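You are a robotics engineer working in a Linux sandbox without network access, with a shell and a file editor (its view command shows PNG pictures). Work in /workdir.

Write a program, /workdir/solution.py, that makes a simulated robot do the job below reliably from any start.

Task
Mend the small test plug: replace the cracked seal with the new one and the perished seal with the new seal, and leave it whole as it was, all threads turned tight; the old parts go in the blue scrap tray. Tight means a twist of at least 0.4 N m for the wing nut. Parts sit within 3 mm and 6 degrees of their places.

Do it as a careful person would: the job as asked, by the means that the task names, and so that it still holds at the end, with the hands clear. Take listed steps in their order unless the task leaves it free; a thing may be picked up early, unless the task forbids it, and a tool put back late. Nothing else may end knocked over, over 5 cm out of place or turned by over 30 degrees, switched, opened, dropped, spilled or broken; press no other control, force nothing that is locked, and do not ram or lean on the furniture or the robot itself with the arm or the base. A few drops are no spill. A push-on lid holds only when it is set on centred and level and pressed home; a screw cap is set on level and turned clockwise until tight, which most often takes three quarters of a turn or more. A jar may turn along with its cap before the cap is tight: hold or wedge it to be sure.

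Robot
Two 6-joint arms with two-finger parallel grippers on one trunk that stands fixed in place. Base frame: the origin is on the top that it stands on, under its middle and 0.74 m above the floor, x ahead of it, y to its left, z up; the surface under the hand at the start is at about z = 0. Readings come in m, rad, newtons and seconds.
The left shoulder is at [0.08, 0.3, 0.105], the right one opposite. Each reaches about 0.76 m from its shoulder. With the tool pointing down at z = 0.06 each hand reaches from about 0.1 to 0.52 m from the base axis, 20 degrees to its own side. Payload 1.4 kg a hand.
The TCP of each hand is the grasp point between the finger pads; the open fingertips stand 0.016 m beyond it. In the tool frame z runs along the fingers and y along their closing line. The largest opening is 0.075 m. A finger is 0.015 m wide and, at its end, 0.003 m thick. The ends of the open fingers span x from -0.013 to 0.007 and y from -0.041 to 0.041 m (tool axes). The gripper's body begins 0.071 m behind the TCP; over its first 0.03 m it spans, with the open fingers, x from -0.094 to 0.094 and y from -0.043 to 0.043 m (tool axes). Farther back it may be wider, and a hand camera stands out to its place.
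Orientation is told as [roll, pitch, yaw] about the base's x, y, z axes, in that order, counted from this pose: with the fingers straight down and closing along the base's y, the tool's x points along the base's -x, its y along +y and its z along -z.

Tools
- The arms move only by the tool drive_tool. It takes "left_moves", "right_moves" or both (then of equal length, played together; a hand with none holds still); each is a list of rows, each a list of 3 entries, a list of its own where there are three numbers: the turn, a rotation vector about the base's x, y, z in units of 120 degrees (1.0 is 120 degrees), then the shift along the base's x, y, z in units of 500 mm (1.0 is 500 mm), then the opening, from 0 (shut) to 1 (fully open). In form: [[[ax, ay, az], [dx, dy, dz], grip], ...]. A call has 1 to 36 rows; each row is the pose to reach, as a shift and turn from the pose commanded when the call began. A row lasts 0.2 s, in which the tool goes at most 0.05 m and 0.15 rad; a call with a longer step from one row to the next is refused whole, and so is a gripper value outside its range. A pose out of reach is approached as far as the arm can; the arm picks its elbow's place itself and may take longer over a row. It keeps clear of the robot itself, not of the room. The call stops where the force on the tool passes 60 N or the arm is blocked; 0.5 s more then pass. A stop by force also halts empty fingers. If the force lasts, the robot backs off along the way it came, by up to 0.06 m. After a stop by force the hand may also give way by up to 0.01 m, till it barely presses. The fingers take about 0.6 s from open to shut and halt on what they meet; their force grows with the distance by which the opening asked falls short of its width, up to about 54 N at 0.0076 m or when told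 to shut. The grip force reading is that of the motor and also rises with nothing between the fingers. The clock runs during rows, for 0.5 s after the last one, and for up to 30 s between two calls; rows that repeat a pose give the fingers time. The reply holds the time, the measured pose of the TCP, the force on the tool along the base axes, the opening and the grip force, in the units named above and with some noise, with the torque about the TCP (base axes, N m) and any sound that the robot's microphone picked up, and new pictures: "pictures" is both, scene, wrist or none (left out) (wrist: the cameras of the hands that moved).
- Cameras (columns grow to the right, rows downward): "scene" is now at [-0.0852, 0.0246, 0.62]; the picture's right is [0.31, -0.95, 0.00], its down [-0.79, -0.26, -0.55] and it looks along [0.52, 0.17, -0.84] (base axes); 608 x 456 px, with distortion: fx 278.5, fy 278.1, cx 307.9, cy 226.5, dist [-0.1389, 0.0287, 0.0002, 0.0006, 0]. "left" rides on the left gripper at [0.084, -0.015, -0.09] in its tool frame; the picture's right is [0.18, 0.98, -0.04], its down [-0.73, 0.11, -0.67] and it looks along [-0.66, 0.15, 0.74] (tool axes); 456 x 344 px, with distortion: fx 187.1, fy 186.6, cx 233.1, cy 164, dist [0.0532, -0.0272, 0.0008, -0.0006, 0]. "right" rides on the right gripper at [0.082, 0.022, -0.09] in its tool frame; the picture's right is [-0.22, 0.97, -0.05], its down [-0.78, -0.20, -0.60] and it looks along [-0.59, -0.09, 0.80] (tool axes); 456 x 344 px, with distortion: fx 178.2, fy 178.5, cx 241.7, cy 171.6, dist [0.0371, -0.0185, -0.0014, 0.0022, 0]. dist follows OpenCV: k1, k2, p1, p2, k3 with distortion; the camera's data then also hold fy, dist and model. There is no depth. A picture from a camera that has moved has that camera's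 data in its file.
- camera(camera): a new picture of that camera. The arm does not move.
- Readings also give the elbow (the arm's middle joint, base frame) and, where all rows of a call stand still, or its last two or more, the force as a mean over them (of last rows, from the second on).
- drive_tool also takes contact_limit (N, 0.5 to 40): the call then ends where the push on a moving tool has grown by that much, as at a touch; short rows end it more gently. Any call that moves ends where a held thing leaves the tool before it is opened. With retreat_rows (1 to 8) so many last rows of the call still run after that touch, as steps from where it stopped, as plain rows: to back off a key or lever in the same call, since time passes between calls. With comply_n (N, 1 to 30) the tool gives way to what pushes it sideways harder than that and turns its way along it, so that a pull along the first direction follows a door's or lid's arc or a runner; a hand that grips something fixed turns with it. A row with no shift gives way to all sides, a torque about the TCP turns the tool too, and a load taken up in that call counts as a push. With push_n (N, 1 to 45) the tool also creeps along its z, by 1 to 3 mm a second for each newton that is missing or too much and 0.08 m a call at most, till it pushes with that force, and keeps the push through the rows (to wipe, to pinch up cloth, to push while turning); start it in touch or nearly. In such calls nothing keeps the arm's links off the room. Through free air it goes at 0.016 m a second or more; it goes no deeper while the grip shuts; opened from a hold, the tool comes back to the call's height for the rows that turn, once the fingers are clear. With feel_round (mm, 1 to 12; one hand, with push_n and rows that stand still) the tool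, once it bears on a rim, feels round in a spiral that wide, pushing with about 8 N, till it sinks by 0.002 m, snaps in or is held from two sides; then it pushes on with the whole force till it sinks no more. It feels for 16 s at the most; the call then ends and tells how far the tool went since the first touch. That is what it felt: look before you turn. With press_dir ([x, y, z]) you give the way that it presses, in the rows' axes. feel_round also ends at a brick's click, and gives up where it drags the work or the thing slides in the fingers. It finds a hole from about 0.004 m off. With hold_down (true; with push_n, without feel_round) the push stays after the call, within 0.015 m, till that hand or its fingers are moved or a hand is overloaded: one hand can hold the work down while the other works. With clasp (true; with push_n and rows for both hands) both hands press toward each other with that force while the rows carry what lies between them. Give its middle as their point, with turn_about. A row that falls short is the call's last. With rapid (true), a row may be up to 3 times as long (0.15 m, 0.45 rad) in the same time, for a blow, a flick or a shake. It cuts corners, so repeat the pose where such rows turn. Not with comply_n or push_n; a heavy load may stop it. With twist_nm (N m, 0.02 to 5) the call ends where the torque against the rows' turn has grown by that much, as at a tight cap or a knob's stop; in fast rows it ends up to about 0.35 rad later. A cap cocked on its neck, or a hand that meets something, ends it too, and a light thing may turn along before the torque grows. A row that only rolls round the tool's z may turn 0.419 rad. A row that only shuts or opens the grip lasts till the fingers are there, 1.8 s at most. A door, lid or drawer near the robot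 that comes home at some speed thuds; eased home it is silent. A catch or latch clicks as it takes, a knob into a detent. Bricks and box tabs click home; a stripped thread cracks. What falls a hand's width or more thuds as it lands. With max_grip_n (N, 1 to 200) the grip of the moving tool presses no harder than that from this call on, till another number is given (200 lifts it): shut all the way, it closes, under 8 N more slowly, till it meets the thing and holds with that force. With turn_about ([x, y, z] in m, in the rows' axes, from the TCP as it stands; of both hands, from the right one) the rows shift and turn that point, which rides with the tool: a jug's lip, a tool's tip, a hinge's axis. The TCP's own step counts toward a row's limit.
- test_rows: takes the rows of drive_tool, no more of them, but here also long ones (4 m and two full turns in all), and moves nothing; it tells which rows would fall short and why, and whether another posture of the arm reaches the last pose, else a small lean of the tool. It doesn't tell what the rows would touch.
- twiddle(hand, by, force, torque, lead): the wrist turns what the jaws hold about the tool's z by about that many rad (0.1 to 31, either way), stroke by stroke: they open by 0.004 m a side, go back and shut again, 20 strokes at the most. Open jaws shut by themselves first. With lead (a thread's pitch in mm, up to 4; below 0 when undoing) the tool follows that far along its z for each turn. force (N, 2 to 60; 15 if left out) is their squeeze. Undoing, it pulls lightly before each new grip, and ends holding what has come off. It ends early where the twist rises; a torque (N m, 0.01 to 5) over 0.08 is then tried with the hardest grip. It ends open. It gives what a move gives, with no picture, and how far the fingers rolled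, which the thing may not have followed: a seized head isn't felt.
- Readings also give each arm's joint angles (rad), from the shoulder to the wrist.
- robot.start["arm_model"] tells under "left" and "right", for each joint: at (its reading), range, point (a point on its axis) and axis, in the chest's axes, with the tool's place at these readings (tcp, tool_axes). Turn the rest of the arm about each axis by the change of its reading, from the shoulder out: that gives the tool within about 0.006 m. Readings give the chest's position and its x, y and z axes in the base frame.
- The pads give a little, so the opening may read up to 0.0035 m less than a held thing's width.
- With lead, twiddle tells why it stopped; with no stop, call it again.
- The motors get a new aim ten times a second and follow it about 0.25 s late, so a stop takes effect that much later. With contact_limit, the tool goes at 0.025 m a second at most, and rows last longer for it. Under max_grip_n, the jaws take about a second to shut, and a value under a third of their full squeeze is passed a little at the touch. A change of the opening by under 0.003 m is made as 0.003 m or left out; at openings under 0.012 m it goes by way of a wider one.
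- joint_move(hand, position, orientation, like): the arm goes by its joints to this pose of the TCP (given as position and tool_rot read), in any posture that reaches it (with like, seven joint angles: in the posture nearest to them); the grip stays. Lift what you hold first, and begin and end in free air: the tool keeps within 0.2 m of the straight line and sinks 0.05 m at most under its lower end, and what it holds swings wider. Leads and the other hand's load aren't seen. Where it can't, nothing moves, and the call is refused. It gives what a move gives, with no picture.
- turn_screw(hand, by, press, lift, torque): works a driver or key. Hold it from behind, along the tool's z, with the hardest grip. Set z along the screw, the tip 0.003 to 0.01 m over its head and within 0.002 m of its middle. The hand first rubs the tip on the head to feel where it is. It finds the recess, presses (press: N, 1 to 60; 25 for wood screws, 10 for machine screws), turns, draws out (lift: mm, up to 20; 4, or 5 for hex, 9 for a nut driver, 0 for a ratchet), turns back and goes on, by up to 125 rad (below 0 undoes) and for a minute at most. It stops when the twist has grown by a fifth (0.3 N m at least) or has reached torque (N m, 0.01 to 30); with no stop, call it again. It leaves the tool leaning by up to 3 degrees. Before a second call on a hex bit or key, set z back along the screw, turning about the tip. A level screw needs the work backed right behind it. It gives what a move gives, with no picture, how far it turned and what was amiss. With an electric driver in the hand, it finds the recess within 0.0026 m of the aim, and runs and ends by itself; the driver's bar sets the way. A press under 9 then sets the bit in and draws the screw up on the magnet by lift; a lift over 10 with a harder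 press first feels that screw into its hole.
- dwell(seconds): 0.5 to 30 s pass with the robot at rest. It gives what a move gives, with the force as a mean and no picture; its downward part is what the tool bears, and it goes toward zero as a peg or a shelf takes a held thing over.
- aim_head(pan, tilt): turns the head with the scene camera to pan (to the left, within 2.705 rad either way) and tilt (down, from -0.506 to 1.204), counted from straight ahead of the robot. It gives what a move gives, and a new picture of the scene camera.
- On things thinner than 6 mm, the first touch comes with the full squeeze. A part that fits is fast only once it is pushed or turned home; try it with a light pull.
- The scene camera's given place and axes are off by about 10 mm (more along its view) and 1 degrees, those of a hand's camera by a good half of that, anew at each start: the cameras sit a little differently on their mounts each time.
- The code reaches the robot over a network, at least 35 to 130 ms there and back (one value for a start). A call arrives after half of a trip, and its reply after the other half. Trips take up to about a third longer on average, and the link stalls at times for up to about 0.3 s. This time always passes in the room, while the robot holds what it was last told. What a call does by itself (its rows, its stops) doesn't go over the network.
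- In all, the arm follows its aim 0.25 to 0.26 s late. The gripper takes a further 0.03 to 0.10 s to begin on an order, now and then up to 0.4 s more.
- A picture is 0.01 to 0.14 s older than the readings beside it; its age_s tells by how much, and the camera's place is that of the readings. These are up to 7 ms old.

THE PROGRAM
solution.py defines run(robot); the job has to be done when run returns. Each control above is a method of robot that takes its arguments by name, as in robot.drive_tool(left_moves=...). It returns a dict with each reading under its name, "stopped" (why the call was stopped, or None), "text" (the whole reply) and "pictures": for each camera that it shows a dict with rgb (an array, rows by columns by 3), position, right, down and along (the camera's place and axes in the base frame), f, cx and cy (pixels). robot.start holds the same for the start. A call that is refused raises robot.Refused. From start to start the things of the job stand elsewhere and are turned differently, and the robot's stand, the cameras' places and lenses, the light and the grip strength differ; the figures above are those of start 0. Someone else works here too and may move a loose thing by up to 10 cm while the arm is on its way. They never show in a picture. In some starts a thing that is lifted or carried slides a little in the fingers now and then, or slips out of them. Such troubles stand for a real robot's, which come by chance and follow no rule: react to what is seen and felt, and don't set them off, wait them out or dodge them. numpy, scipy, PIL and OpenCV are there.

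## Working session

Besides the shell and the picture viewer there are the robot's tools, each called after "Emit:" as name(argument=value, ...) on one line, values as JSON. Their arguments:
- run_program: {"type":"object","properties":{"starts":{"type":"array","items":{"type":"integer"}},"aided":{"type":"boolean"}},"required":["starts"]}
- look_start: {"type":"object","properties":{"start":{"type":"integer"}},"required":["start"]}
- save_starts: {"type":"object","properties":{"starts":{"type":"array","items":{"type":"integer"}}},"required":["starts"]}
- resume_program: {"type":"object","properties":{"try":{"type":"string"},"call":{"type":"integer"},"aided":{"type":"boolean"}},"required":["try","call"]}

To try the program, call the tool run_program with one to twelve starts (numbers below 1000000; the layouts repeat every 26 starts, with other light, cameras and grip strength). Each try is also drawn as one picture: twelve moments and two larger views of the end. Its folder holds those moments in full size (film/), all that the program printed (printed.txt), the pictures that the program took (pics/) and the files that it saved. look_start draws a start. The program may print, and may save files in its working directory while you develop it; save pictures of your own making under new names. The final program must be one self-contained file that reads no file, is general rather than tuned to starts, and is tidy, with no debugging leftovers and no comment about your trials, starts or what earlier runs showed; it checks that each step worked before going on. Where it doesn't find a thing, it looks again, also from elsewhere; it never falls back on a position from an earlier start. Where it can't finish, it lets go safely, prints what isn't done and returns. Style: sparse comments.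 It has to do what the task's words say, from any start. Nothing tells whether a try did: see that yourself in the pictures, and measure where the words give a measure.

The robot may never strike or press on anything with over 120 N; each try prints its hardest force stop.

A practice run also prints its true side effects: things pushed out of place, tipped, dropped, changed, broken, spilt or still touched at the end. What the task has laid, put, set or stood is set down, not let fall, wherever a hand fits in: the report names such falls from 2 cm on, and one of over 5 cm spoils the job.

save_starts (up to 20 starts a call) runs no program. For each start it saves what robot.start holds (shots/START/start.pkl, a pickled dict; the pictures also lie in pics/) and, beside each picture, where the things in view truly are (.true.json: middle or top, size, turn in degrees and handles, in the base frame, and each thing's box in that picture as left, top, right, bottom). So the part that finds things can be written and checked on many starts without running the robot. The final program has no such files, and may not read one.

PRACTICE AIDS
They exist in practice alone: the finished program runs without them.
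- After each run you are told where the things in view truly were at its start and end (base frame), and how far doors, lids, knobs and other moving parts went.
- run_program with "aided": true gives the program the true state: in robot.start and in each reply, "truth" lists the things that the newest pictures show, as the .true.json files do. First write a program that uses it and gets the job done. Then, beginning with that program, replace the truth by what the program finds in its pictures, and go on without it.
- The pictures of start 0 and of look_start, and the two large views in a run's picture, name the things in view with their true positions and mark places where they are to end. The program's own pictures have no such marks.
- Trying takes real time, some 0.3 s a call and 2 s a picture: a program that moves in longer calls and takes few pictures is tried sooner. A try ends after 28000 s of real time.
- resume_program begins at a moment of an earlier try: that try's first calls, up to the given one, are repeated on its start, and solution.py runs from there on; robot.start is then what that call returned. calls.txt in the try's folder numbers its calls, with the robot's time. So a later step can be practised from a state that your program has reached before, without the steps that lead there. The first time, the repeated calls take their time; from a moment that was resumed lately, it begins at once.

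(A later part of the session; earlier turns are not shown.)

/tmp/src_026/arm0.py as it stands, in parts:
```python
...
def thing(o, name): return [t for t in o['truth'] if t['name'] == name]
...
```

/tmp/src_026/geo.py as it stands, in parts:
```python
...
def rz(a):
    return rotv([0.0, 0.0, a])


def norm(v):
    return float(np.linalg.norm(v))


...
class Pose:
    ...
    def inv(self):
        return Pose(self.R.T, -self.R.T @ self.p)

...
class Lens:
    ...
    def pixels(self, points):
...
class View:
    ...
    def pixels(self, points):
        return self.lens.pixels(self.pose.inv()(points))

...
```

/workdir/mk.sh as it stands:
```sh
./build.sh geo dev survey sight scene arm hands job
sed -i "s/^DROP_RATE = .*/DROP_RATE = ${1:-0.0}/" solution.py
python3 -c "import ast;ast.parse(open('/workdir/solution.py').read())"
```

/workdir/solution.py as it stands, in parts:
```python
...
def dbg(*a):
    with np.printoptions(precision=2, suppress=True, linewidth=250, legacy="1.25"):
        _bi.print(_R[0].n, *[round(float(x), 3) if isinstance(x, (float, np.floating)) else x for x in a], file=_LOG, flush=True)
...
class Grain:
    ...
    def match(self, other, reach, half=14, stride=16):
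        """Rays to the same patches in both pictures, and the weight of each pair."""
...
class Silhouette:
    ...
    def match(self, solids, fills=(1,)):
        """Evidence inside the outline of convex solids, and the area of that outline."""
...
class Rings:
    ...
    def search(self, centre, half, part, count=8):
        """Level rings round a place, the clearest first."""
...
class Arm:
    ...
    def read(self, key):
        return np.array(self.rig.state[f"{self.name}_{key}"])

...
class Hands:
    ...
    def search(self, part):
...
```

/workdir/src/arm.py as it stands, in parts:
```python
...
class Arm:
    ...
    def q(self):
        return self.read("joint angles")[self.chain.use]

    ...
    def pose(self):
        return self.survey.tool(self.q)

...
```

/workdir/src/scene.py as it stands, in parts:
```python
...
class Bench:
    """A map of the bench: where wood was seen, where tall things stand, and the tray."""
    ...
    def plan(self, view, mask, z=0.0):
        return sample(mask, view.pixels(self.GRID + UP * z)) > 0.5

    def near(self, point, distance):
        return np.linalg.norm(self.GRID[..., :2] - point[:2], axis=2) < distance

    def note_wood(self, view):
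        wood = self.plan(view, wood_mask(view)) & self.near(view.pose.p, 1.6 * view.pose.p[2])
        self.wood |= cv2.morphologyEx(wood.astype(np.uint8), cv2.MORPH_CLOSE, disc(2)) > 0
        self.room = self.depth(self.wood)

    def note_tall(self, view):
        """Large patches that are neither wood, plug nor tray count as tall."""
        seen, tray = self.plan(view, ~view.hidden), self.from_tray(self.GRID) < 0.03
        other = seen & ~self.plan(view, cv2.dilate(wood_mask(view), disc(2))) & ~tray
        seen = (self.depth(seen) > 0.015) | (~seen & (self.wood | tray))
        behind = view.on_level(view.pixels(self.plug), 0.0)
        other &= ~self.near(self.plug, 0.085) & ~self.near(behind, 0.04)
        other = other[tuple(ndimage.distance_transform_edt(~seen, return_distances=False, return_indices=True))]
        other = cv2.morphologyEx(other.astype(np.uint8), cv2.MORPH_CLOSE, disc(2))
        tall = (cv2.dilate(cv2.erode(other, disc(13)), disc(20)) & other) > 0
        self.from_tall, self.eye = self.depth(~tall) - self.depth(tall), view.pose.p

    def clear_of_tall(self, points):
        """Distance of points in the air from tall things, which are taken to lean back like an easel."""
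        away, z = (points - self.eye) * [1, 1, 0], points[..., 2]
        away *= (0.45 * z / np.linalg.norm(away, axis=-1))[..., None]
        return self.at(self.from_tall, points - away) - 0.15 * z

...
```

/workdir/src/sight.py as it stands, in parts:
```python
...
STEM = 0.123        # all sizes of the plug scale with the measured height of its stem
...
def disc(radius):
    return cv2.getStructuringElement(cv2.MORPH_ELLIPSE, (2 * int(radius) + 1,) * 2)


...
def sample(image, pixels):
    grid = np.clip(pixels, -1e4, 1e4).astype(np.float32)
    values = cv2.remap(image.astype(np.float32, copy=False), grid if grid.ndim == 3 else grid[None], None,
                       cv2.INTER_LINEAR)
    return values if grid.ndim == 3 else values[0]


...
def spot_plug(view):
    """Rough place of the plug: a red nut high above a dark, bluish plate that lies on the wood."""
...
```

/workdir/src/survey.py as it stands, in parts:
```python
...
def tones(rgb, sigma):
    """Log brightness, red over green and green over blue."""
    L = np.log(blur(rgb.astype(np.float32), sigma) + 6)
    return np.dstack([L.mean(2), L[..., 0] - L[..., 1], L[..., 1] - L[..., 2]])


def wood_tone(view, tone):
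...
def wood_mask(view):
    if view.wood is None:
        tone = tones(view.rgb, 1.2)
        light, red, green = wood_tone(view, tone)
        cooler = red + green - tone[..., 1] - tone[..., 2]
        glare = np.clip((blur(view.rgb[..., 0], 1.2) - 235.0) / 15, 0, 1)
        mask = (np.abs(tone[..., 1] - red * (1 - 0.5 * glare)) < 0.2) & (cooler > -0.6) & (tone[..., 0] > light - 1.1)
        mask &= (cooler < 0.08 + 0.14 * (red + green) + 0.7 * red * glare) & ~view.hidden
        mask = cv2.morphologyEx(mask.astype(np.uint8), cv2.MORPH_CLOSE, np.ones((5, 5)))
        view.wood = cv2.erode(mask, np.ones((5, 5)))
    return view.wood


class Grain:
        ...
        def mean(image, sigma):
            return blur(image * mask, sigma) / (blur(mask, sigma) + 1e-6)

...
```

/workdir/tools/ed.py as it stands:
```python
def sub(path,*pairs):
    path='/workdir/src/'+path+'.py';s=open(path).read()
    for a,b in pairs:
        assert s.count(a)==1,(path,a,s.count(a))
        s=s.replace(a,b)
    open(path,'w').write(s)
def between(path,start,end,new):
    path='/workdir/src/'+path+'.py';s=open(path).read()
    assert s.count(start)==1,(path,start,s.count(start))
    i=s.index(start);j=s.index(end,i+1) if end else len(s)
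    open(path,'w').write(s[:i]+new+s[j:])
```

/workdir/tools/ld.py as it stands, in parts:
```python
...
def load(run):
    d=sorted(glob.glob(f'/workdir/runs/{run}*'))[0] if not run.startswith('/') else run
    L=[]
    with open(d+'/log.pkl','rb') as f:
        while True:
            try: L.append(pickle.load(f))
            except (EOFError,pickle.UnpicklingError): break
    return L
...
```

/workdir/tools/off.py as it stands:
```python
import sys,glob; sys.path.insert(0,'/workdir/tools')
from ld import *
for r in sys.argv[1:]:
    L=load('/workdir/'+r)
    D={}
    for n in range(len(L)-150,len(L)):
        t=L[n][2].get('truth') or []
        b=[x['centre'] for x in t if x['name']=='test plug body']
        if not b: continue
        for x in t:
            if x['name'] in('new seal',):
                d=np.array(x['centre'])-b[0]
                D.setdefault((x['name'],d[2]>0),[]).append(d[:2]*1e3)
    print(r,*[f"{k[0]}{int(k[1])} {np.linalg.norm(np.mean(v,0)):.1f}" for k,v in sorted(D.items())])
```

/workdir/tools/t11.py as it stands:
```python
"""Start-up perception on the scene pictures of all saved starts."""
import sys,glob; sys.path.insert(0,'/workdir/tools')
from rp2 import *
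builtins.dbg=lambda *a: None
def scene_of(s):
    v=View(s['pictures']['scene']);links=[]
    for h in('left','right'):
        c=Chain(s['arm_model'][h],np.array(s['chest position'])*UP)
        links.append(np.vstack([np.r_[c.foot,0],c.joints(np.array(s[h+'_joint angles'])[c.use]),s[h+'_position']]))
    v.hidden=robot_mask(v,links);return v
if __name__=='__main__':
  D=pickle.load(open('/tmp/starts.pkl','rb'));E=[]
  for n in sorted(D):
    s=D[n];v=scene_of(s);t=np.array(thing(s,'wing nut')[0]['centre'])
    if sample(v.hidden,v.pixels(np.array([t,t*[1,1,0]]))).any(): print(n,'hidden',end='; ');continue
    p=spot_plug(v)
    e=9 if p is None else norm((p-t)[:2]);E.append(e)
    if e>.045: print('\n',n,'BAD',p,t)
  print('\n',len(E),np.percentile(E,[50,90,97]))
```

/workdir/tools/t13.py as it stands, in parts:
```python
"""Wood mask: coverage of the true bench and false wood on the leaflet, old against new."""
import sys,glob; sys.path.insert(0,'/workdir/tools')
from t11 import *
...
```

View /workdir/view/a.png

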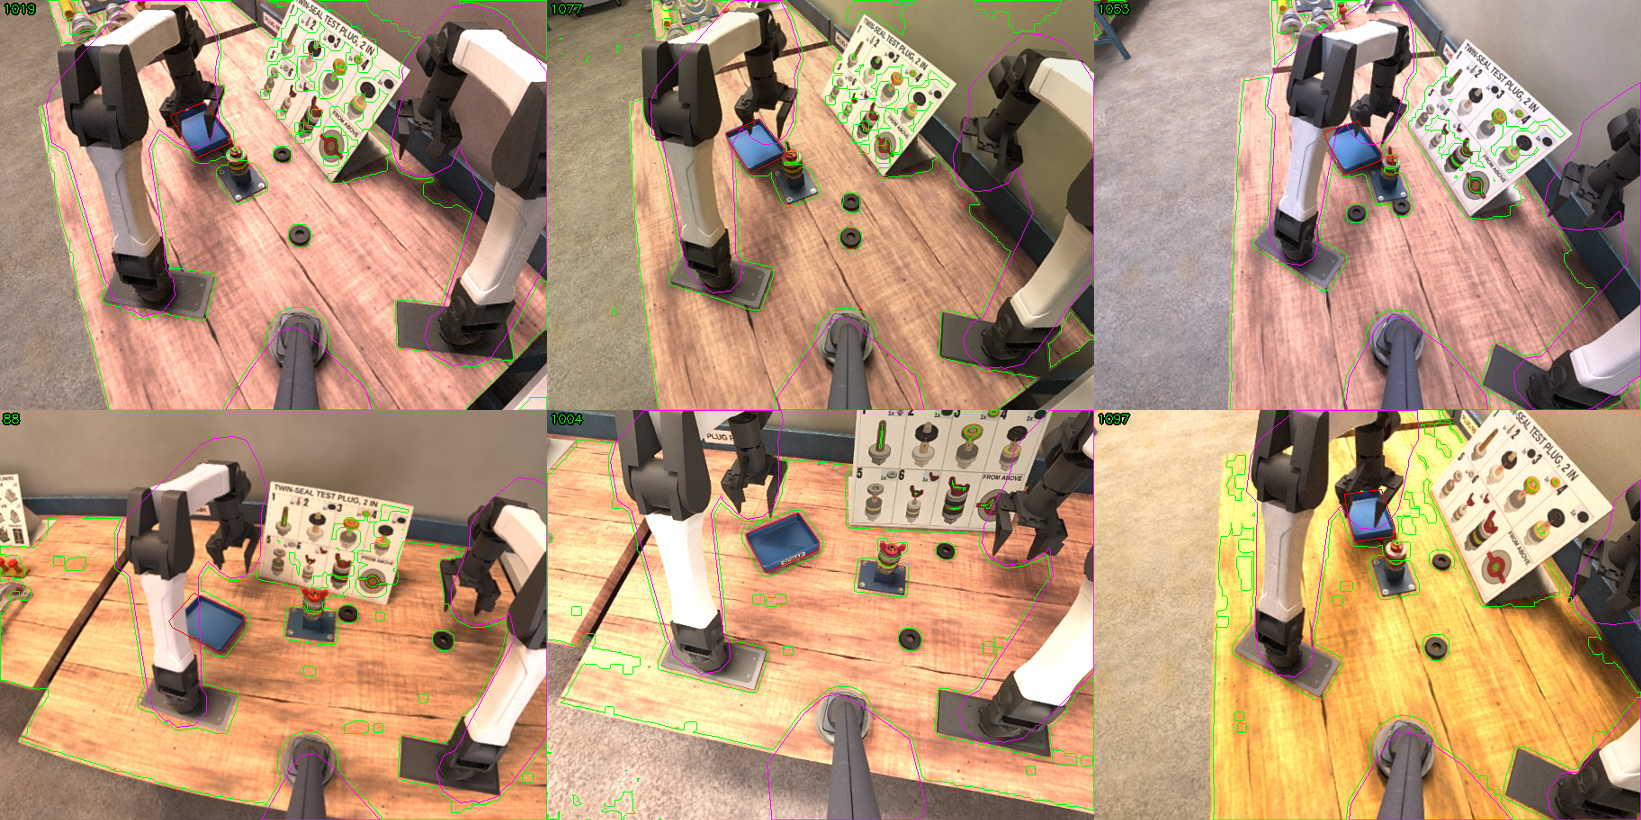

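```bash
cd /workdir && cat > tools/t14.py <<'EOF'
"""The tall map against the true leaflet."""
import sys,glob; sys.path.insert(0,'/workdir/tools')
from t11 import *
from multiprocessing import Pool
D=pickle.load(open('/tmp/starts.pkl','rb'))
def one(n):
    s=D[n];v=scene_of(s);t=np.array(thing(s,'wing nut')[0]['centre'])
    p=spot_plug(v)
    if p is None or norm((p-t)[:2])>.06: print(n,'plug?',p,t);return [n,9,9,9]
    v.pose.p+=np.r_[t[:2],STEM]-p
    b=Bench();b.plug=np.r_[t[:2],STEM]
    tr=[x for x in thing(s,'blue scrap tray') if 'centre' in x]
    if tr: b.tray=Pose(rz(np.radians(tr[0]['yaw'])),[*tr[0]['centre'][:2],0])
    b.note_wood(v);b.note_tall(v)
    l=thing(s,'leaflet')
    if not l: return [n,-1,0,0]
    l=l[0];w,d,hh=l['size'];T=Pose(rz(np.radians(l['yaw'])),[*l['centre'][:2],0]);u,q=np.meshgrid(np.linspace(-.5,.5,30),np.linspace(0,1,20))
    board=T(np.c_[u.ravel()*w,-d/2+0.42*hh*q.ravel(),hh*q.ravel()]);board=board[sample(~v.hidden,v.pixels(board))==1]
    c=b.clear_of_tall(board)
    front=b.near(b.plug,.2)&(T.inv()(b.GRID)[...,1]<-d/2-.03)
    return [n,np.percentile(c,97)*1e3,(c<0).mean(),(b.from_tall[front]<0).mean()]
R=np.array(Pool(2).map(one,sorted(D)))
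print(R[np.argsort(-R[:,1])[:8]].round(2).tolist());print(R[np.argsort(-R[:,3])[:6]].round(2).tolist(),R[:,3].mean())
EOF
python3 tools/t14.py; python3 - <<'EOF'
import sys; sys.path.insert(0,'/workdir/tools')
from ed import *
sub('survey',('''        mask &= (cooler < 0.08 + 0.14 * (red + green) + 0.7 * red * glare) & ~view.hidden
''','''        mask &= (cooler < 0.08 + 0.14 * (red + green) + 0.7 * red * glare) & ~view.hidden
        mask &= tone[..., 1] > 0.85 * red * (1 - glare) - 0.06
'''))
EOF
python3 tools/t14.py; python3 tools/t13.py
```

```text
[[1019.0, 343.4, 0.0, 0.0], [1077.0, 274.32, 0.0, 0.0], [1053.0, 219.47, 0.0, 0.0], [1012.0, 199.13, 0.26, 0.0], [88.0, 180.57, 0.13, 0.0], [60.0, 158.91, 0.12, 0.0], [75.0, 126.26, 0.0, 0.0], [46.0, 119.22, 0.39, 0.0]]
[[1006.0, 42.42, 0.68, 0.02], [1003.0, 69.44, 0.56, 0.0], [1005.0, 21.33, 0.86, 0.0], [95.0, 13.21, 0.92, 0.0], [15.0, 1.15, 0.96, 0.0], [10.0, 4.0, 0.93, 0.0]] 0.00011704083265455094
[[1019.0, 342.62, 0.0, 0.0], [1077.0, 256.81, 0.03, 0.0], [1053.0, 219.47, 0.0, 0.0], [1012.0, 199.13, 0.26, 0.0], [88.0, 180.57, 0.13, 0.0], [60.0, 158.91, 0.12, 0.01], [75.0, 124.34, 0.0, 0.0], [46.0, 119.22, 0.39, 0.0]]
[[1006.0, 42.42, 0.69, 0.04], [60.0, 158.91, 0.12, 0.01], [1003.0, 69.44, 0.63, 0.0], [1005.0, 21.33, 0.86, 0.0], [95.0, 13.21, 0.92, 0.0], [15.0, 1.15, 0.96, 0.0]] 0.0002750421396072731
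mean [0.84 0.03 0.84 0.02]
[[1004.      0.32    0.04    0.94    0.01]
 [1097.      0.5     0.01    0.79    0.01]
 [1006.      0.89    0.02    0.58    0.02]
 [  91.      0.62    0.      0.61    0.  ]
 [1001.      0.64    0.01    0.64    0.01]]
[[1019.      0.86    0.74    0.87    0.42]
 [1077.      0.81    0.55    0.81    0.28]
 [1053.      0.67    0.22    0.67    0.21]
 [  88.      0.68    0.22    0.83    0.15]
 [  75.      0.87    0.2     0.87    0.09]
 [1012.      0.86    0.16    0.87    0.12]
 [  46.      0.87    0.13    0.87    0.11]]
mean [0.82 0.02 0.82 0.01]
[[95.    0.58  0.01  0.55  0.01]
 [64.    0.7   0.01  0.59  0.01]
 [78.    0.64  0.02  0.64  0.02]
 [88.    0.71  0.02  0.66  0.01]
 [17.    0.69  0.01  0.69  0.01]]
[[75.    0.84  0.14  0.84  0.1 ]
 [46.    0.78  0.05  0.78  0.03]
 [50.    0.8   0.05  0.86  0.01]
 [62.    0.74  0.03  0.69  0.02]
 [86.    0.88  0.03  0.88  0.02]
 [82.    0.89  0.03  0.9   0.03]
 [21.    0.79  0.03  0.79  0.02]]
```

```bash
cd /workdir && python3 - <<'EOF'
import sys; sys.path.insert(0,'/workdir/tools')
from ed import *
sub('survey',('''        mask &= tone[..., 1] > 0.85 * red * (1 - glare) - 0.06
''',''))
sub('scene',('''        other = seen & ~self.plan(view, cv2.dilate(wood_mask(view), disc(2))) & ~tray
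''','''        other = seen & ~self.plan(view, cv2.dilate(cv2.erode(wood_mask(view), disc(5)), disc(7))) & ~tray
'''))
EOF
python3 tools/t14.py; sed -i 's/disc(5)), disc(7)/disc(7)), disc(10)/' src/scene.py; python3 tools/t14.py;  sed -i 's/disc(7)), disc(10)/disc(10)), disc(13)/' src/scene.py; python3 tools/t14.py
```

```text
[[1019.0, 169.42, 0.06, 0.0], [1077.0, 98.36, 0.12, 0.0], [1053.0, 94.27, 0.51, 0.0], [1068.0, 78.83, 0.6, 0.0], [61.0, 68.82, 0.76, 0.0], [13.0, 66.71, 0.64, 0.0], [1027.0, 65.04, 0.68, 0.0], [1029.0, 57.77, 0.69, 0.0]]
[[15.0, -3.23, 0.99, 0.08], [95.0, 13.21, 0.94, 0.03], [1005.0, 18.79, 0.93, 0.02], [1006.0, 37.68, 0.74, 0.02], [1037.0, -10.05, 1.0, 0.01], [1055.0, 8.79, 0.8, 0.01]] 0.001233078524370232
[[1019.0, 136.29, 0.09, 0.0], [1077.0, 99.5, 0.4, 0.0], [1029.0, 60.97, 0.65, 0.0], [71.0, 47.64, 0.8, 0.0], [1085.0, 43.54, 0.81, 0.0], [1007.0, 42.4, 0.83, 0.0], [1059.0, 38.8, 0.87, 0.0], [75.0, 37.58, 0.24, 0.0]]
[[15.0, 0.19, 0.96, 0.08], [1076.0, 12.16, 0.82, 0.04], [1049.0, 8.8, 0.94, 0.03], [95.0, 16.39, 0.93, 0.03], [1005.0, 20.39, 0.92, 0.03], [10.0, 4.0, 0.93, 0.03]] 0.002287989592791197
[[1019.0, 127.09, 0.12, 0.0], [71.0, 48.43, 0.81, 0.0], [1085.0, 43.54, 0.81, 0.0], [1007.0, 42.4, 0.83, 0.0], [1059.0, 39.55, 0.87, 0.0], [1039.0, 37.33, 0.86, 0.0], [19.0, 35.62, 0.87, 0.0], [1077.0, 34.77, 0.58, 0.0]]
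[[1035.0, 8.81, 0.86, 0.12], [15.0, 0.19, 0.96, 0.09], [87.0, 11.2, 0.76, 0.04], [35.0, 5.61, 0.94, 0.04], [1023.0, 8.79, 0.82, 0.04], [95.0, 17.18, 0.93, 0.04]] 0.005361103554726983
```

```bash
cd /workdir && python3 - <<'EOF'
import sys; sys.path.insert(0,'/workdir/tools')
from ed import *
sub('scene',('''        other = seen & ~self.plan(view, cv2.dilate(cv2.erode(wood_mask(view), disc(10)), disc(13))) & ~tray
''','''        tone = tones(view.rgb, 2.0)
        _, redder, yellower = (tone - wood_tone(view, tone)).transpose(2, 0, 1)
        wood = wood_mask(view) * ((redder - 0.5 * yellower > -0.13) | (view.rgb[..., 0] > 235))
        other = seen & ~self.plan(view, cv2.dilate(cv2.erode(wood, disc(9)), disc(12))) & ~tray
'''))
EOF
python3 tools/t14.py; sed -i 's/yellower > -0.13/yellower > -0.1/' src/scene.py;  python3 tools/t14.py
```

```text
[[71.0, 48.43, 0.8, 0.0], [1085.0, 43.54, 0.81, 0.0], [1007.0, 42.4, 0.83, 0.0], [1059.0, 39.55, 0.87, 0.0], [1039.0, 37.33, 0.86, 0.0], [19.0, 35.62, 0.87, 0.0], [1033.0, 34.4, 0.79, 0.0], [51.0, 32.68, 0.8, 0.0]]
[[1006.0, 10.88, 0.94, 0.19], [15.0, 0.19, 0.96, 0.08], [1023.0, 8.79, 0.81, 0.04], [1049.0, 8.8, 0.94, 0.04], [87.0, 11.2, 0.75, 0.04], [95.0, 17.18, 0.93, 0.04]] 0.004822666704282985
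[[71.0, 48.43, 0.81, 0.0], [1085.0, 43.54, 0.81, 0.0], [1007.0, 42.4, 0.83, 0.0], [1059.0, 39.55, 0.87, 0.0], [1039.0, 37.33, 0.86, 0.0], [19.0, 35.62, 0.87, 0.0], [1033.0, 34.4, 0.79, 0.0], [51.0, 32.68, 0.8, 0.0]]
[[1006.0, -6.19, 0.99, 0.27], [15.0, -4.91, 0.98, 0.08], [60.0, 20.79, 0.65, 0.04], [1023.0, 8.79, 0.81, 0.04], [1049.0, 8.8, 0.94, 0.04], [87.0, 11.2, 0.75, 0.04]] 0.005599816088973728
```

```bash
cd /workdir && sed -i 's/yellower > -0.1)/yellower > -0.14)/' src/scene.py && python3 tools/t14.py && bash mk.sh
```

```text
[[71.0, 48.43, 0.8, 0.0], [1085.0, 43.54, 0.81, 0.0], [1007.0, 42.4, 0.83, 0.0], [1059.0, 39.55, 0.87, 0.0], [1039.0, 37.33, 0.86, 0.0], [19.0, 35.62, 0.87, 0.0], [1033.0, 34.4, 0.79, 0.0], [51.0, 32.68, 0.8, 0.0]]
[[1006.0, 20.33, 0.91, 0.16], [15.0, 0.19, 0.96, 0.08], [1023.0, 8.79, 0.81, 0.04], [1049.0, 8.8, 0.94, 0.04], [87.0, 11.2, 0.75, 0.04], [95.0, 17.18, 0.93, 0.04]] 0.004709067510974297
```

Emit:
run_program(starts=[84,90,1004,1097,1006,1087,1048,1019,1008,1033,1007,1053], aided=true)

```text
start 84: the program ran to its end; ended at 1026 s after 803 calls; force stops 0; side effects: none; picture: runs/035_start84/film.png
truly, at the start (base frame, m): new seal middle [0.265, 0.181, 0.004]; yellow spacer middle [0.37, 0.166, 0.073], turned -128.0 degrees; new seal middle [0.308, -0.103, 0.004]; pressure plate middle [0.37, 0.166, 0.095], turned -129.0 degrees; wing nut middle [0.37, 0.166, 0.115], turned -129.0 degrees; cracked seal middle [0.37, 0.167, 0.062]; perished seal middle [0.37, 0.167, 0.084]; blue scrap tray inside top [0.447, 0.388, 0.002], turned -98.0 degrees; test plug body middle [0.37, 0.166, 0.072], turned -129.0 degrees; blue scrap tray middle [0.447, 0.388, 0.012], turned -98.0 degrees; leaflet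 middle [0.621, 0.066, 0.129], turned -134.0 degrees
truly, at the end (base frame, m): new seal middle [0.371, 0.167, 0.084]; yellow spacer middle [0.37, 0.167, 0.073], turned -69.0 degrees; new seal middle [0.369, 0.167, 0.062]; pressure plate middle [0.37, 0.167, 0.095], turned -74.0 degrees; wing nut middle [0.37, 0.167, 0.115], turned 146.0 degrees; cracked seal middle [0.451, 0.419, 0.008]; perished seal middle [0.443, 0.353, 0.008]; blue scrap tray inside top [0.447, 0.388, 0.002], turned -98.0 degrees; test plug body middle [0.37, 0.167, 0.072], turned -131.0 degrees; blue scrap tray middle [0.447, 0.388, 0.012], turned -98.0 degrees; leaflet middle [0.621, 0.066, 0.129], turned -134.0 degrees
The plug is mended and tight, and the old seals are in the scrap tray.

start 90: the program ran to its end; ended at 977 s after 846 calls; force stops 0; side effects: none; picture: runs/035_start90/film.png
truly, at the start (base frame, m): new seal middle [0.445, -0.213, -0.003]; yellow spacer middle [0.366, -0.055, 0.07], turned -83.0 degrees; new seal middle [0.233, -0.048, -0.003]; pressure plate middle [0.366, -0.055, 0.093], turned -83.0 degrees; wing nut middle [0.366, -0.055, 0.115], turned -83.0 degrees; cracked seal middle [0.366, -0.055, 0.059]; perished seal middle [0.366, -0.055, 0.082]; blue scrap tray inside top [0.346, 0.21, -0.005], turned -59.0 degrees; blue scrap tray middle [0.346, 0.21, 0.006], turned -59.0 degrees; test plug body middle [0.366, -0.055, 0.069], turned -83.0 degrees; leaflet middle [0.651, -0.055, 0.126], turned -90.0 degrees
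truly, at the end (base frame, m): new seal middle [0.366, -0.056, 0.058]; yellow spacer middle [0.366, -0.055, 0.07], turned -85.0 degrees; new seal middle [0.367, -0.055, 0.082]; pressure plate middle [0.366, -0.056, 0.093], turned -47.0 degrees; wing nut middle [0.366, -0.055, 0.115], turned -139.0 degrees; cracked seal middle [0.361, 0.183, 0.001]; perished seal middle [0.328, 0.239, 0.001]; blue scrap tray inside top [0.346, 0.21, -0.005], turned -59.0 degrees; blue scrap tray middle [0.346, 0.21, 0.006], turned -59.0 degrees; test plug body middle [0.366, -0.055, 0.069], turned -85.0 degrees
The plug is mended and tight, and the old seals are in the scrap tray.

start 1004: the program ran to its end; ended at 1017 s after 856 calls; force stops 0; side effects: none; picture: runs/035_start1004/film.png
truly, at the start (base frame, m): new seal middle [0.201, -0.116, 0.0]; yellow spacer middle [0.356, -0.034, 0.068], turned -87.0 degrees; new seal middle [0.475, -0.189, 0.0]; pressure plate middle [0.356, -0.034, 0.09], turned -87.0 degrees; wing nut middle [0.356, -0.034, 0.11], turned -87.0 degrees; cracked seal middle [0.356, -0.033, 0.057]; perished seal middle [0.356, -0.033, 0.079]; blue scrap tray inside top [0.398, 0.237, -0.002], turned -48.0 degrees; blue scrap tray middle [0.398, 0.237, 0.009], turned -48.0 degrees; test plug body middle [0.356, -0.034, 0.067], turned -87.0 degrees; leaflet middle [0.648, -0.124, 0.135], turned -80.0 degrees
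truly, at the end (base frame, m): new seal middle [0.355, -0.035, 0.057]; yellow spacer middle [0.356, -0.033, 0.068], turned -56.0 degrees; new seal middle [0.357, -0.033, 0.079]; pressure plate middle [0.356, -0.033, 0.09], turned -70.0 degrees; wing nut middle [0.356, -0.034, 0.11], turned -138.0 degrees; cracked seal middle [0.421, 0.215, 0.004]; perished seal middle [0.375, 0.261, 0.004]; blue scrap tray inside top [0.398, 0.237, -0.002], turned -48.0 degrees; blue scrap tray middle [0.398, 0.237, 0.009], turned -48.0 degrees; test plug body middle [0.356, -0.034, 0.067], turned -89.0 degrees; leaflet middle [0.648, -0.124, 0.135], turned -80.0 degrees
The plug is mended and tight, and the old seals are in the scrap tray.

start 1097: the program ran to its end; ended at 899 s after 724 calls; force stops 0; side effects: none; picture: runs/035_start1097/film.png
truly, at the start (base frame, m): new seal middle [0.222, 0.022, 0.002]; yellow spacer middle [0.36, 0.186, 0.069], turned -140.0 degrees; new seal middle [0.453, 0.094, 0.002]; pressure plate middle [0.36, 0.186, 0.091], turned -140.0 degrees; wing nut middle [0.36, 0.186, 0.111], turned -140.0 degrees; cracked seal middle [0.36, 0.186, 0.059]; perished seal middle [0.36, 0.186, 0.08]; blue scrap tray inside top [0.509, 0.336, 0.0], turned -139.0 degrees; test plug body middle [0.36, 0.186, 0.069], turned -140.0 degrees; blue scrap tray middle [0.509, 0.336, 0.012], turned -139.0 degrees; leaflet middle [0.609, 0.014, 0.132], turned -142.0 degrees
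truly, at the end (base frame, m): new seal middle [0.36, 0.187, 0.08]; yellow spacer middle [0.359, 0.187, 0.07], turned -55.0 degrees; new seal middle [0.36, 0.186, 0.059]; pressure plate middle [0.36, 0.187, 0.091], turned -68.0 degrees; wing nut middle [0.36, 0.186, 0.111], turned -94.0 degrees; cracked seal middle [0.528, 0.361, 0.007]; perished seal middle [0.485, 0.317, 0.007]; blue scrap tray inside top [0.509, 0.336, 0.0], turned -139.0 degrees; test plug body middle [0.36, 0.186, 0.069], turned -142.0 degrees; blue scrap tray middle [0.509, 0.336, 0.012], turned -139.0 degrees
The plug is mended and tight, and the old seals are in the scrap tray.

start 1006: the program ran to its end; ended at 1042 s after 775 calls; force stops 0; side effects: none; picture: runs/035_start1006/film.png
truly, at the start (base frame, m): new seal middle [0.299, -0.01, -0.002]; yellow spacer middle [0.392, 0.216, 0.067], turned -139.0 degrees; new seal middle [0.34, 0.066, -0.002]; pressure plate middle [0.392, 0.216, 0.089], turned -139.0 degrees; wing nut middle [0.392, 0.216, 0.109], turned -139.0 degrees; cracked seal middle [0.392, 0.216, 0.056]; perished seal middle [0.392, 0.216, 0.078]; blue scrap tray inside top [0.56, 0.314, -0.004], turned -162.0 degrees; test plug body middle [0.392, 0.216, 0.066], turned -139.0 degrees; blue scrap tray middle [0.56, 0.314, 0.007], turned -162.0 degrees; leaflet middle [0.619, 0.02, 0.127], turned -145.0 degrees
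truly, at the end (base frame, m): new seal middle [0.393, 0.217, 0.078]; yellow spacer middle [0.392, 0.216, 0.067], turned -83.0 degrees; new seal middle [0.391, 0.216, 0.056]; pressure plate middle [0.392, 0.216, 0.089], turned 152.0 degrees; wing nut middle [0.391, 0.216, 0.109], turned 169.0 degrees; cracked seal middle [0.59, 0.325, 0.002]; perished seal middle [0.529, 0.304, 0.002]; blue scrap tray inside top [0.56, 0.314, -0.004], turned -162.0 degrees; test plug body middle [0.391, 0.216, 0.066], turned -141.0 degrees; blue scrap tray middle [0.56, 0.314, 0.007], turned -162.0 degrees
The plug is mended and tight, and the old seals are in the scrap tray.

start 1087: the program ran to its end; ended at 1143 s after 798 calls; force stops 0; side effects: none; picture: runs/035_start1087/film.png
truly, at the start (base frame, m): new seal middle [0.226, 0.249, 0.003]; yellow spacer middle [0.338, 0.228, 0.078], turned -137.0 degrees; new seal middle [0.464, 0.243, 0.003]; pressure plate middle [0.338, 0.228, 0.102], turned -137.0 degrees; wing nut middle [0.338, 0.228, 0.124], turned -137.0 degrees; cracked seal middle [0.339, 0.228, 0.066]; perished seal middle [0.339, 0.228, 0.09]; blue scrap tray inside top [0.555, 0.395, 0.0], turned -151.0 degrees; test plug body middle [0.338, 0.228, 0.077], turned -137.0 degrees; blue scrap tray middle [0.555, 0.395, 0.011], turned -151.0 degrees; leaflet middle [0.599, 0.07, 0.135], turned -136.0 degrees
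truly, at the end (base frame, m): new seal middle [0.338, 0.23, 0.066]; yellow spacer middle [0.337, 0.229, 0.078], turned -89.0 degrees; new seal middle [0.338, 0.228, 0.09]; pressure plate middle [0.338, 0.229, 0.102], turned -106.0 degrees; wing nut middle [0.338, 0.228, 0.124], turned -54.0 degrees; cracked seal middle [0.586, 0.401, 0.007]; perished seal middle [0.524, 0.378, 0.007]; blue scrap tray inside top [0.554, 0.392, 0.0], turned -151.0 degrees; test plug body middle [0.338, 0.228, 0.077], turned -140.0 degrees; blue scrap tray middle [0.554, 0.392, 0.011], turned -151.0 degrees; leaflet middle [0.599, 0.07, 0.135], turned -136.0 degrees
The plug is mended and tight, and the old seals are in the scrap tray.

start 1048: the program ran to its end; ended at 910 s after 733 calls; force stops 0; side effects: none; picture: runs/035_start1048/film.png
truly, at the start (base frame, m): new seal middle [0.119, 0.059, 0.005]; yellow spacer middle [0.344, -0.061, 0.07], turned -175.0 degrees; new seal middle [0.343, 0.052, 0.005]; pressure plate middle [0.344, -0.061, 0.091], turned -175.0 degrees; wing nut middle [0.344, -0.061, 0.111], turned -175.0 degrees; cracked seal middle [0.344, -0.061, 0.06]; perished seal middle [0.344, -0.061, 0.081]; blue scrap tray inside top [0.583, 0.009, 0.003], turned -140.0 degrees; leaflet middle [0.377, -0.35, 0.124], turned -174.0 degrees; test plug body middle [0.344, -0.061, 0.07], turned -175.0 degrees; blue scrap tray middle [0.583, 0.009, 0.014], turned -140.0 degrees
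truly, at the end (base frame, m): new seal middle [0.344, -0.059, 0.081]; yellow spacer middle [0.344, -0.061, 0.07], turned -98.0 degrees; new seal middle [0.344, -0.061, 0.06]; pressure plate middle [0.344, -0.061, 0.091], turned -134.0 degrees; wing nut middle [0.344, -0.061, 0.111], turned -163.0 degrees; cracked seal middle [0.59, 0.048, 0.009]; perished seal middle [0.557, -0.002, 0.009]; blue scrap tray inside top [0.58, 0.013, 0.003], turned -140.0 degrees; leaflet middle [0.377, -0.35, 0.124], turned -174.0 degrees; test plug body middle [0.344, -0.061, 0.07], turned -177.0 degrees
The plug is mended and tight, and the old seals are in the scrap tray.

start 1019: the program ran to its end; ended at 891 s after 695 calls; force stops 0; side effects: none; picture: runs/035_start1019/film.png
truly, at the start (base frame, m): new seal middle [0.222, 0.022, 0.002]; yellow spacer middle [0.36, 0.186, 0.07], turned -140.0 degrees; new seal middle [0.453, 0.094, 0.002]; pressure plate middle [0.36, 0.186, 0.091], turned -140.0 degrees; wing nut middle [0.36, 0.186, 0.111], turned -140.0 degrees; cracked seal middle [0.36, 0.186, 0.059]; perished seal middle [0.36, 0.186, 0.08]; blue scrap tray inside top [0.509, 0.336, 0.0], turned -139.0 degrees; test plug body middle [0.36, 0.186, 0.069], turned -140.0 degrees; blue scrap tray middle [0.509, 0.336, 0.012], turned -139.0 degrees; leaflet middle [0.609, 0.014, 0.132], turned -142.0 degrees
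truly, at the end (base frame, m): new seal middle [0.36, 0.186, 0.08]; yellow spacer middle [0.359, 0.186, 0.07], turned -110.0 degrees; new seal middle [0.36, 0.187, 0.059]; pressure plate middle [0.36, 0.187, 0.091], turned -119.0 degrees; wing nut middle [0.36, 0.186, 0.111], turned -99.0 degrees; cracked seal middle [0.539, 0.349, 0.007]; perished seal middle [0.485, 0.315, 0.007]; blue scrap tray inside top [0.509, 0.336, 0.0], turned -139.0 degrees; test plug body middle [0.36, 0.186, 0.069], turned -142.0 degrees; blue scrap tray middle [0.509, 0.336, 0.012], turned -139.0 degrees
The plug is mended and tight, and the old seals are in the scrap tray.

start 1008: the program ran to its end; ended at 1141 s after 894 calls; force stops 0; side effects: none; picture: runs/035_start1008/film.png
truly, at the start (base frame, m): new seal middle [0.347, -0.214, -0.002]; yellow spacer middle [0.34, -0.037, 0.074], turned -44.0 degrees; new seal middle [0.454, -0.064, -0.002]; pressure plate middle [0.34, -0.037, 0.098], turned -44.0 degrees; wing nut middle [0.34, -0.037, 0.12], turned -44.0 degrees; cracked seal middle [0.34, -0.036, 0.062]; perished seal middle [0.34, -0.036, 0.086]; blue scrap tray inside top [0.258, 0.166, -0.005], turned -34.0 degrees; blue scrap tray middle [0.258, 0.166, 0.005], turned -34.0 degrees; test plug body middle [0.34, -0.037, 0.073], turned -44.0 degrees; leaflet middle [0.573, 0.175, 0.133], turned -45.0 degrees
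truly, at the end (base frame, m): new seal middle [0.34, -0.038, 0.062]; yellow spacer middle [0.339, -0.037, 0.074], turned -37.0 degrees; new seal middle [0.339, -0.037, 0.086]; pressure plate middle [0.339, -0.037, 0.098], turned -25.0 degrees; wing nut middle [0.34, -0.037, 0.12], turned -114.0 degrees; cracked seal middle [0.284, 0.145, 0.002]; perished seal middle [0.23, 0.184, 0.002]; blue scrap tray inside top [0.258, 0.166, -0.005], turned -34.0 degrees; blue scrap tray middle [0.258, 0.166, 0.005], turned -34.0 degrees; test plug body middle [0.34, -0.037, 0.073], turned -46.0 degrees; leaflet middle [0.573, 0.175, 0.133], turned -45.0 degrees
The plug is mended and tight, and the old seals are in the scrap tray.

start 1033: the program ran to its end; ended at 1032 s after 784 calls; force stops 0; side effects: none; picture: runs/035_start1033/film.png
truly, at the start (base frame, m): new seal middle [0.292, 0.157, -0.003]; yellow spacer middle [0.38, 0.236, 0.067], turned -141.0 degrees; new seal middle [0.11, 0.091, -0.003]; pressure plate middle [0.38, 0.236, 0.089], turned -141.0 degrees; wing nut middle [0.38, 0.236, 0.11], turned -141.0 degrees; cracked seal middle [0.38, 0.236, 0.056]; perished seal middle [0.38, 0.236, 0.078]; blue scrap tray inside top [0.59, 0.418, -0.005], turned -136.0 degrees; test plug body middle [0.38, 0.236, 0.066], turned -141.0 degrees; blue scrap tray middle [0.59, 0.418, 0.006], turned -136.0 degrees; leaflet middle [0.516, 0.029, 0.117], turned -156.0 degrees
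truly, at the end (base frame, m): new seal middle [0.38, 0.236, 0.078]; yellow spacer middle [0.38, 0.236, 0.067], turned -127.0 degrees; new seal middle [0.379, 0.237, 0.056]; pressure plate middle [0.38, 0.236, 0.089], turned -131.0 degrees; wing nut middle [0.38, 0.236, 0.11], turned -96.0 degrees; cracked seal middle [0.631, 0.45, 0.001]; perished seal middle [0.572, 0.402, 0.001]; blue scrap tray inside top [0.59, 0.418, -0.005], turned -136.0 degrees; test plug body middle [0.38, 0.236, 0.066], turned -144.0 degrees; leaflet middle [0.516, 0.029, 0.117], turned -156.0 degrees; blue scrap tray middle [0.59, 0.418, 0.006], turned -136.0 degrees
The plug is mended and tight, and the old seals are in the scrap tray.

start 1007: the program ran to its end; ended at 982 s after 760 calls; force stops 0; side effects: none; picture: runs/035_start1007/film.png
truly, at the start (base frame, m): new seal middle [0.292, 0.157, -0.003]; yellow spacer middle [0.38, 0.236, 0.067], turned -141.0 degrees; new seal middle [0.11, 0.091, -0.003]; pressure plate middle [0.38, 0.236, 0.089], turned -141.0 degrees; wing nut middle [0.38, 0.236, 0.11], turned -141.0 degrees; cracked seal middle [0.38, 0.236, 0.056]; perished seal middle [0.38, 0.236, 0.078]; blue scrap tray inside top [0.59, 0.418, -0.005], turned -136.0 degrees; test plug body middle [0.38, 0.236, 0.066], turned -141.0 degrees; blue scrap tray middle [0.59, 0.418, 0.006], turned -136.0 degrees; leaflet middle [0.516, 0.029, 0.117], turned -156.0 degrees
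truly, at the end (base frame, m): new seal middle [0.379, 0.238, 0.056]; yellow spacer middle [0.379, 0.236, 0.067], turned -137.0 degrees; new seal middle [0.38, 0.236, 0.078]; pressure plate middle [0.38, 0.237, 0.089], turned -107.0 degrees; wing nut middle [0.38, 0.236, 0.11], turned -97.0 degrees; cracked seal middle [0.607, 0.467, 0.001]; perished seal middle [0.578, 0.395, 0.001]; blue scrap tray inside top [0.583, 0.421, -0.005], turned -136.0 degrees; test plug body middle [0.38, 0.236, 0.066], turned -143.0 degrees; leaflet middle [0.516, 0.029, 0.117], turned -156.0 degrees; blue scrap tray middle [0.583, 0.421, 0.006], turned -136.0 degrees
The plug is mended and tight, and the old seals are in the scrap tray.

start 1053: the program ran to its end; ended at 1080 s after 776 calls; force stops 0; side effects: none; picture: runs/035_start1053/film.png
truly, at the start (base frame, m): new seal middle [0.306, 0.137, 0.003]; yellow spacer middle [0.357, 0.206, 0.07], turned -137.0 degrees; new seal middle [0.224, 0.23, 0.003]; pressure plate middle [0.357, 0.206, 0.091], turned -137.0 degrees; wing nut middle [0.357, 0.206, 0.111], turned -137.0 degrees; cracked seal middle [0.357, 0.206, 0.059]; perished seal middle [0.357, 0.206, 0.08]; blue scrap tray inside top [0.419, 0.367, 0.001], turned -122.0 degrees; test plug body middle [0.357, 0.206, 0.069], turned -137.0 degrees; blue scrap tray middle [0.419, 0.367, 0.012], turned -122.0 degrees; leaflet middle [0.578, 0.06, 0.126], turned -130.0 degrees
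truly, at the end (base frame, m): new seal middle [0.358, 0.206, 0.081]; yellow spacer middle [0.357, 0.206, 0.07], turned -75.0 degrees; new seal middle [0.357, 0.206, 0.059]; pressure plate middle [0.357, 0.206, 0.091], turned -85.0 degrees; wing nut middle [0.357, 0.206, 0.111], turned -59.0 degrees; cracked seal middle [0.437, 0.394, 0.007]; perished seal middle [0.401, 0.336, 0.007]; test plug body middle [0.357, 0.206, 0.069], turned -139.0 degrees; blue scrap tray middle [0.419, 0.367, 0.012], turned -122.0 degrees; leaflet middle [0.578, 0.06, 0.126], turned -130.0 degrees
The plug is mended and tight, and the old seals are in the scrap tray.
```

```bash
cd /workdir && cat runs/035*/trace.txt runs/029*/trace.txt | grep ">>" | grep -v test_rows | sed 's/^[0-9]* *//; s/[0-9.-]\+/N/g' | cut -c1-130 | sort | uniq -c | sort -rn | head -20; grep -h SLIPPED runs/035*/trace.txt runs/029*/trace.txt | cut -c1-110; grep -h along runs/035*/trace.txt runs/029*/trace.txt | awk '{print $4-$3}' | sort -n | tail -3; python3 tools/off.py runs/035*
cat > final.py <<'EOF'
import re,ast,subprocess
parts=[]
for f in "geo survey sight scene arm hands job".split():
    lines=[l for l in open(f'/workdir/src/{f}.py').read().split('\n')
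           if not re.match(r'from (geo|survey|sight|arm|scene|job|hands) import',l) and not l.strip().startswith('dbg(') and not l.endswith('# dbg')]
    parts.append('\n'.join(lines).strip('\n'))
s='"""Renews both seals of a twin-seal test plug and puts the old ones in the scrap tray."""\n'+'\n\n\n'.join(parts)+'\n'
T=ast.parse(s);open('/workdir/solution.py','w').write(s)
assert not re.search(r'dbg|truth|open\(|Rec\(',s)
loads={n.id for n in ast.walk(T) if isinstance(n,ast.Name) and isinstance(n.ctx,ast.Load)}|{n.attr for n in ast.walk(T) if isinstance(n,ast.Attribute) and isinstance(n.ctx,ast.Load)}
for n in ast.walk(T):
    if isinstance(n,ast.FunctionDef):
        if n.name not in loads and not n.name.startswith('__') and n.name!='run': print('unused def',n.name)
        L={m.id for m in ast.walk(n) if isinstance(m,ast.Name) and isinstance(m.ctx,ast.Load)}
        S={m.id for m in ast.walk(n) if isinstance(m,ast.Name) and isinstance(m.ctx,ast.Store)}|{a.arg for a in n.args.args}
        if S-L-{'_','self'}: print('unused in',n.name,S-L-{'_','self'})
    if isinstance(n,ast.Attribute) and isinstance(n.ctx,ast.Store) and n.attr not in loads: print('unused attr',n.attr)
    if isinstance(n,ast.Name) and n.id.isupper() and n.id not in loads: print('unused const',n.id)
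print(len(s.split('\n')),'lines')
for i,l in enumerate(s.split('\n')):
    if len(l)>120: print(i+1,len(l),l.strip())
EOF
python3 final.py
```

```text
     43 >> drive_tool stopped in row N (left hand): the torque grew by the amount asked; the commanded pose is now the measured one
     28 >> drive_tool stopped in row N (left hand): the held thing left the tool; the commanded pose is now the measured one
     18 >> drive_tool stopped in row N (right hand): the torque grew by the amount asked; the commanded pose is now the measured one
     10 >> drive_tool stopped in row N (right hand): the held thing left the tool; the commanded pose is now the measured one
      2 >> drive_tool heard: thud stopped in row N (left hand): the held thing left the tool; the commanded pose is now the measured one
236 SLIPPED stopped in row 6 (left hand): the held thing left the tool; the commanded pose is now the measured
238 SLIPPED the pressure plate isn't in the hand [([0.301, 0.267, -0.004], -104.0, 0)]
237 SLIPPED stopped in row 1 (left hand): the held thing left the tool; the commanded pose is now the measured
240 SLIPPED the pressure plate isn't in the hand [([0.296, 0.165, 0.092], -72.0, 0)]
299 SLIPPED stopped in row 5 (left hand): the held thing left the tool; the commanded pose is now the measured
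302 SLIPPED the pressure plate isn't in the hand [([0.357, 0.206, 0.092], -48.0, 0)]
669 SLIPPED stopped in row 6 (left hand): the held thing left the tool; the commanded pose is now the measured
671 SLIPPED the wing nut isn't in the hand [([0.173, 0.094, 0.012], -78.0, 0)]
514 SLIPPED stopped in row 4 (left hand): the held thing left the tool; the commanded pose is now the measured
516 SLIPPED the pressure plate isn't in the hand [([0.253, 0.083, 0.002], -121.0, 0)]
-0.004
0.011
0.011
runs/035_start1004 new seal0 1.0 new seal1 0.7
runs/035_start1006 new seal0 0.7 new seal1 1.7
runs/035_start1007 new seal0 1.4 new seal1 0.3
runs/035_start1008 new seal0 0.3 new seal1 1.5
runs/035_start1019 new seal0 1.0 new seal1 0.0
runs/035_start1033 new seal0 1.4 new seal1 0.1
runs/035_start1048 new seal0 0.0 new seal1 2.0
runs/035_start1053 new seal0 0.0 new seal1 1.0
runs/035_start1087 new seal0 1.2 new seal1 1.1
runs/035_start1097 new seal0 0.0 new seal1 1.0
runs/035_start84 new seal0 1.3 new seal1 1.0
runs/035_start90 new seal0 0.5 new seal1 0.7
unused in screw_down {'arm'}
2065 lines
362 121 add(misfit, (own, np.array([self._tip_misfit(self.x + 1e-5 * e) - misfit for e in np.eye(15)]).T / 1e-5))
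455 121 self.shift = Pose(rz(np.radians(turns[k])), middle + np.r_[x - reach, y - reach, 0] * CELL) @ Pose(p=-middle)
652 122 starts = [climb(score, np.r_[middle, turn, size], [0.015, 0.015, 0.2, 0, 0], 1) for turn in np.arange(0, 3, 0.52)]
1172 122 angles = np.vstack([np.linspace(a, b, int(np.abs((b - a) / [0.08, 0.1, 0.1, 0.12, 0.12, 0.12]).max()) + 2)[1:]
1175 121 cost = len(angles) + (np.maximum(0.025 - hard, 0) ** 2 / 3e-5 + np.maximum(0.02 - soft, 0) ** 2 / 1e-4).sum()
1384 121 """The arm, pose and tilt for a grip; a waiting arm is judged by its last plan, so that arms don't take turns."""
1390 126 options.append((cost + extra + (holder not in (arm, self.arm)) * (2 - holder.survey.settled), holder, pose, tilt))
1588 121 ("perished seal", "old seal", 0.0824), ("pressure plate", "plate", 0.0949), ("wing nut", "nut", 0.1049))
1606 124 self.tilt = next((t for t in np.arange(0, 0.6, 0.04) if self.main.beyond(grasp(above, self.azimuth, t)) <= 0), None)
1835 121 if sample(wood_mask(view), view.pixels(place[0] + circle(0.036, 0.02))).mean() < 0.15 and self.lower(*place):
```

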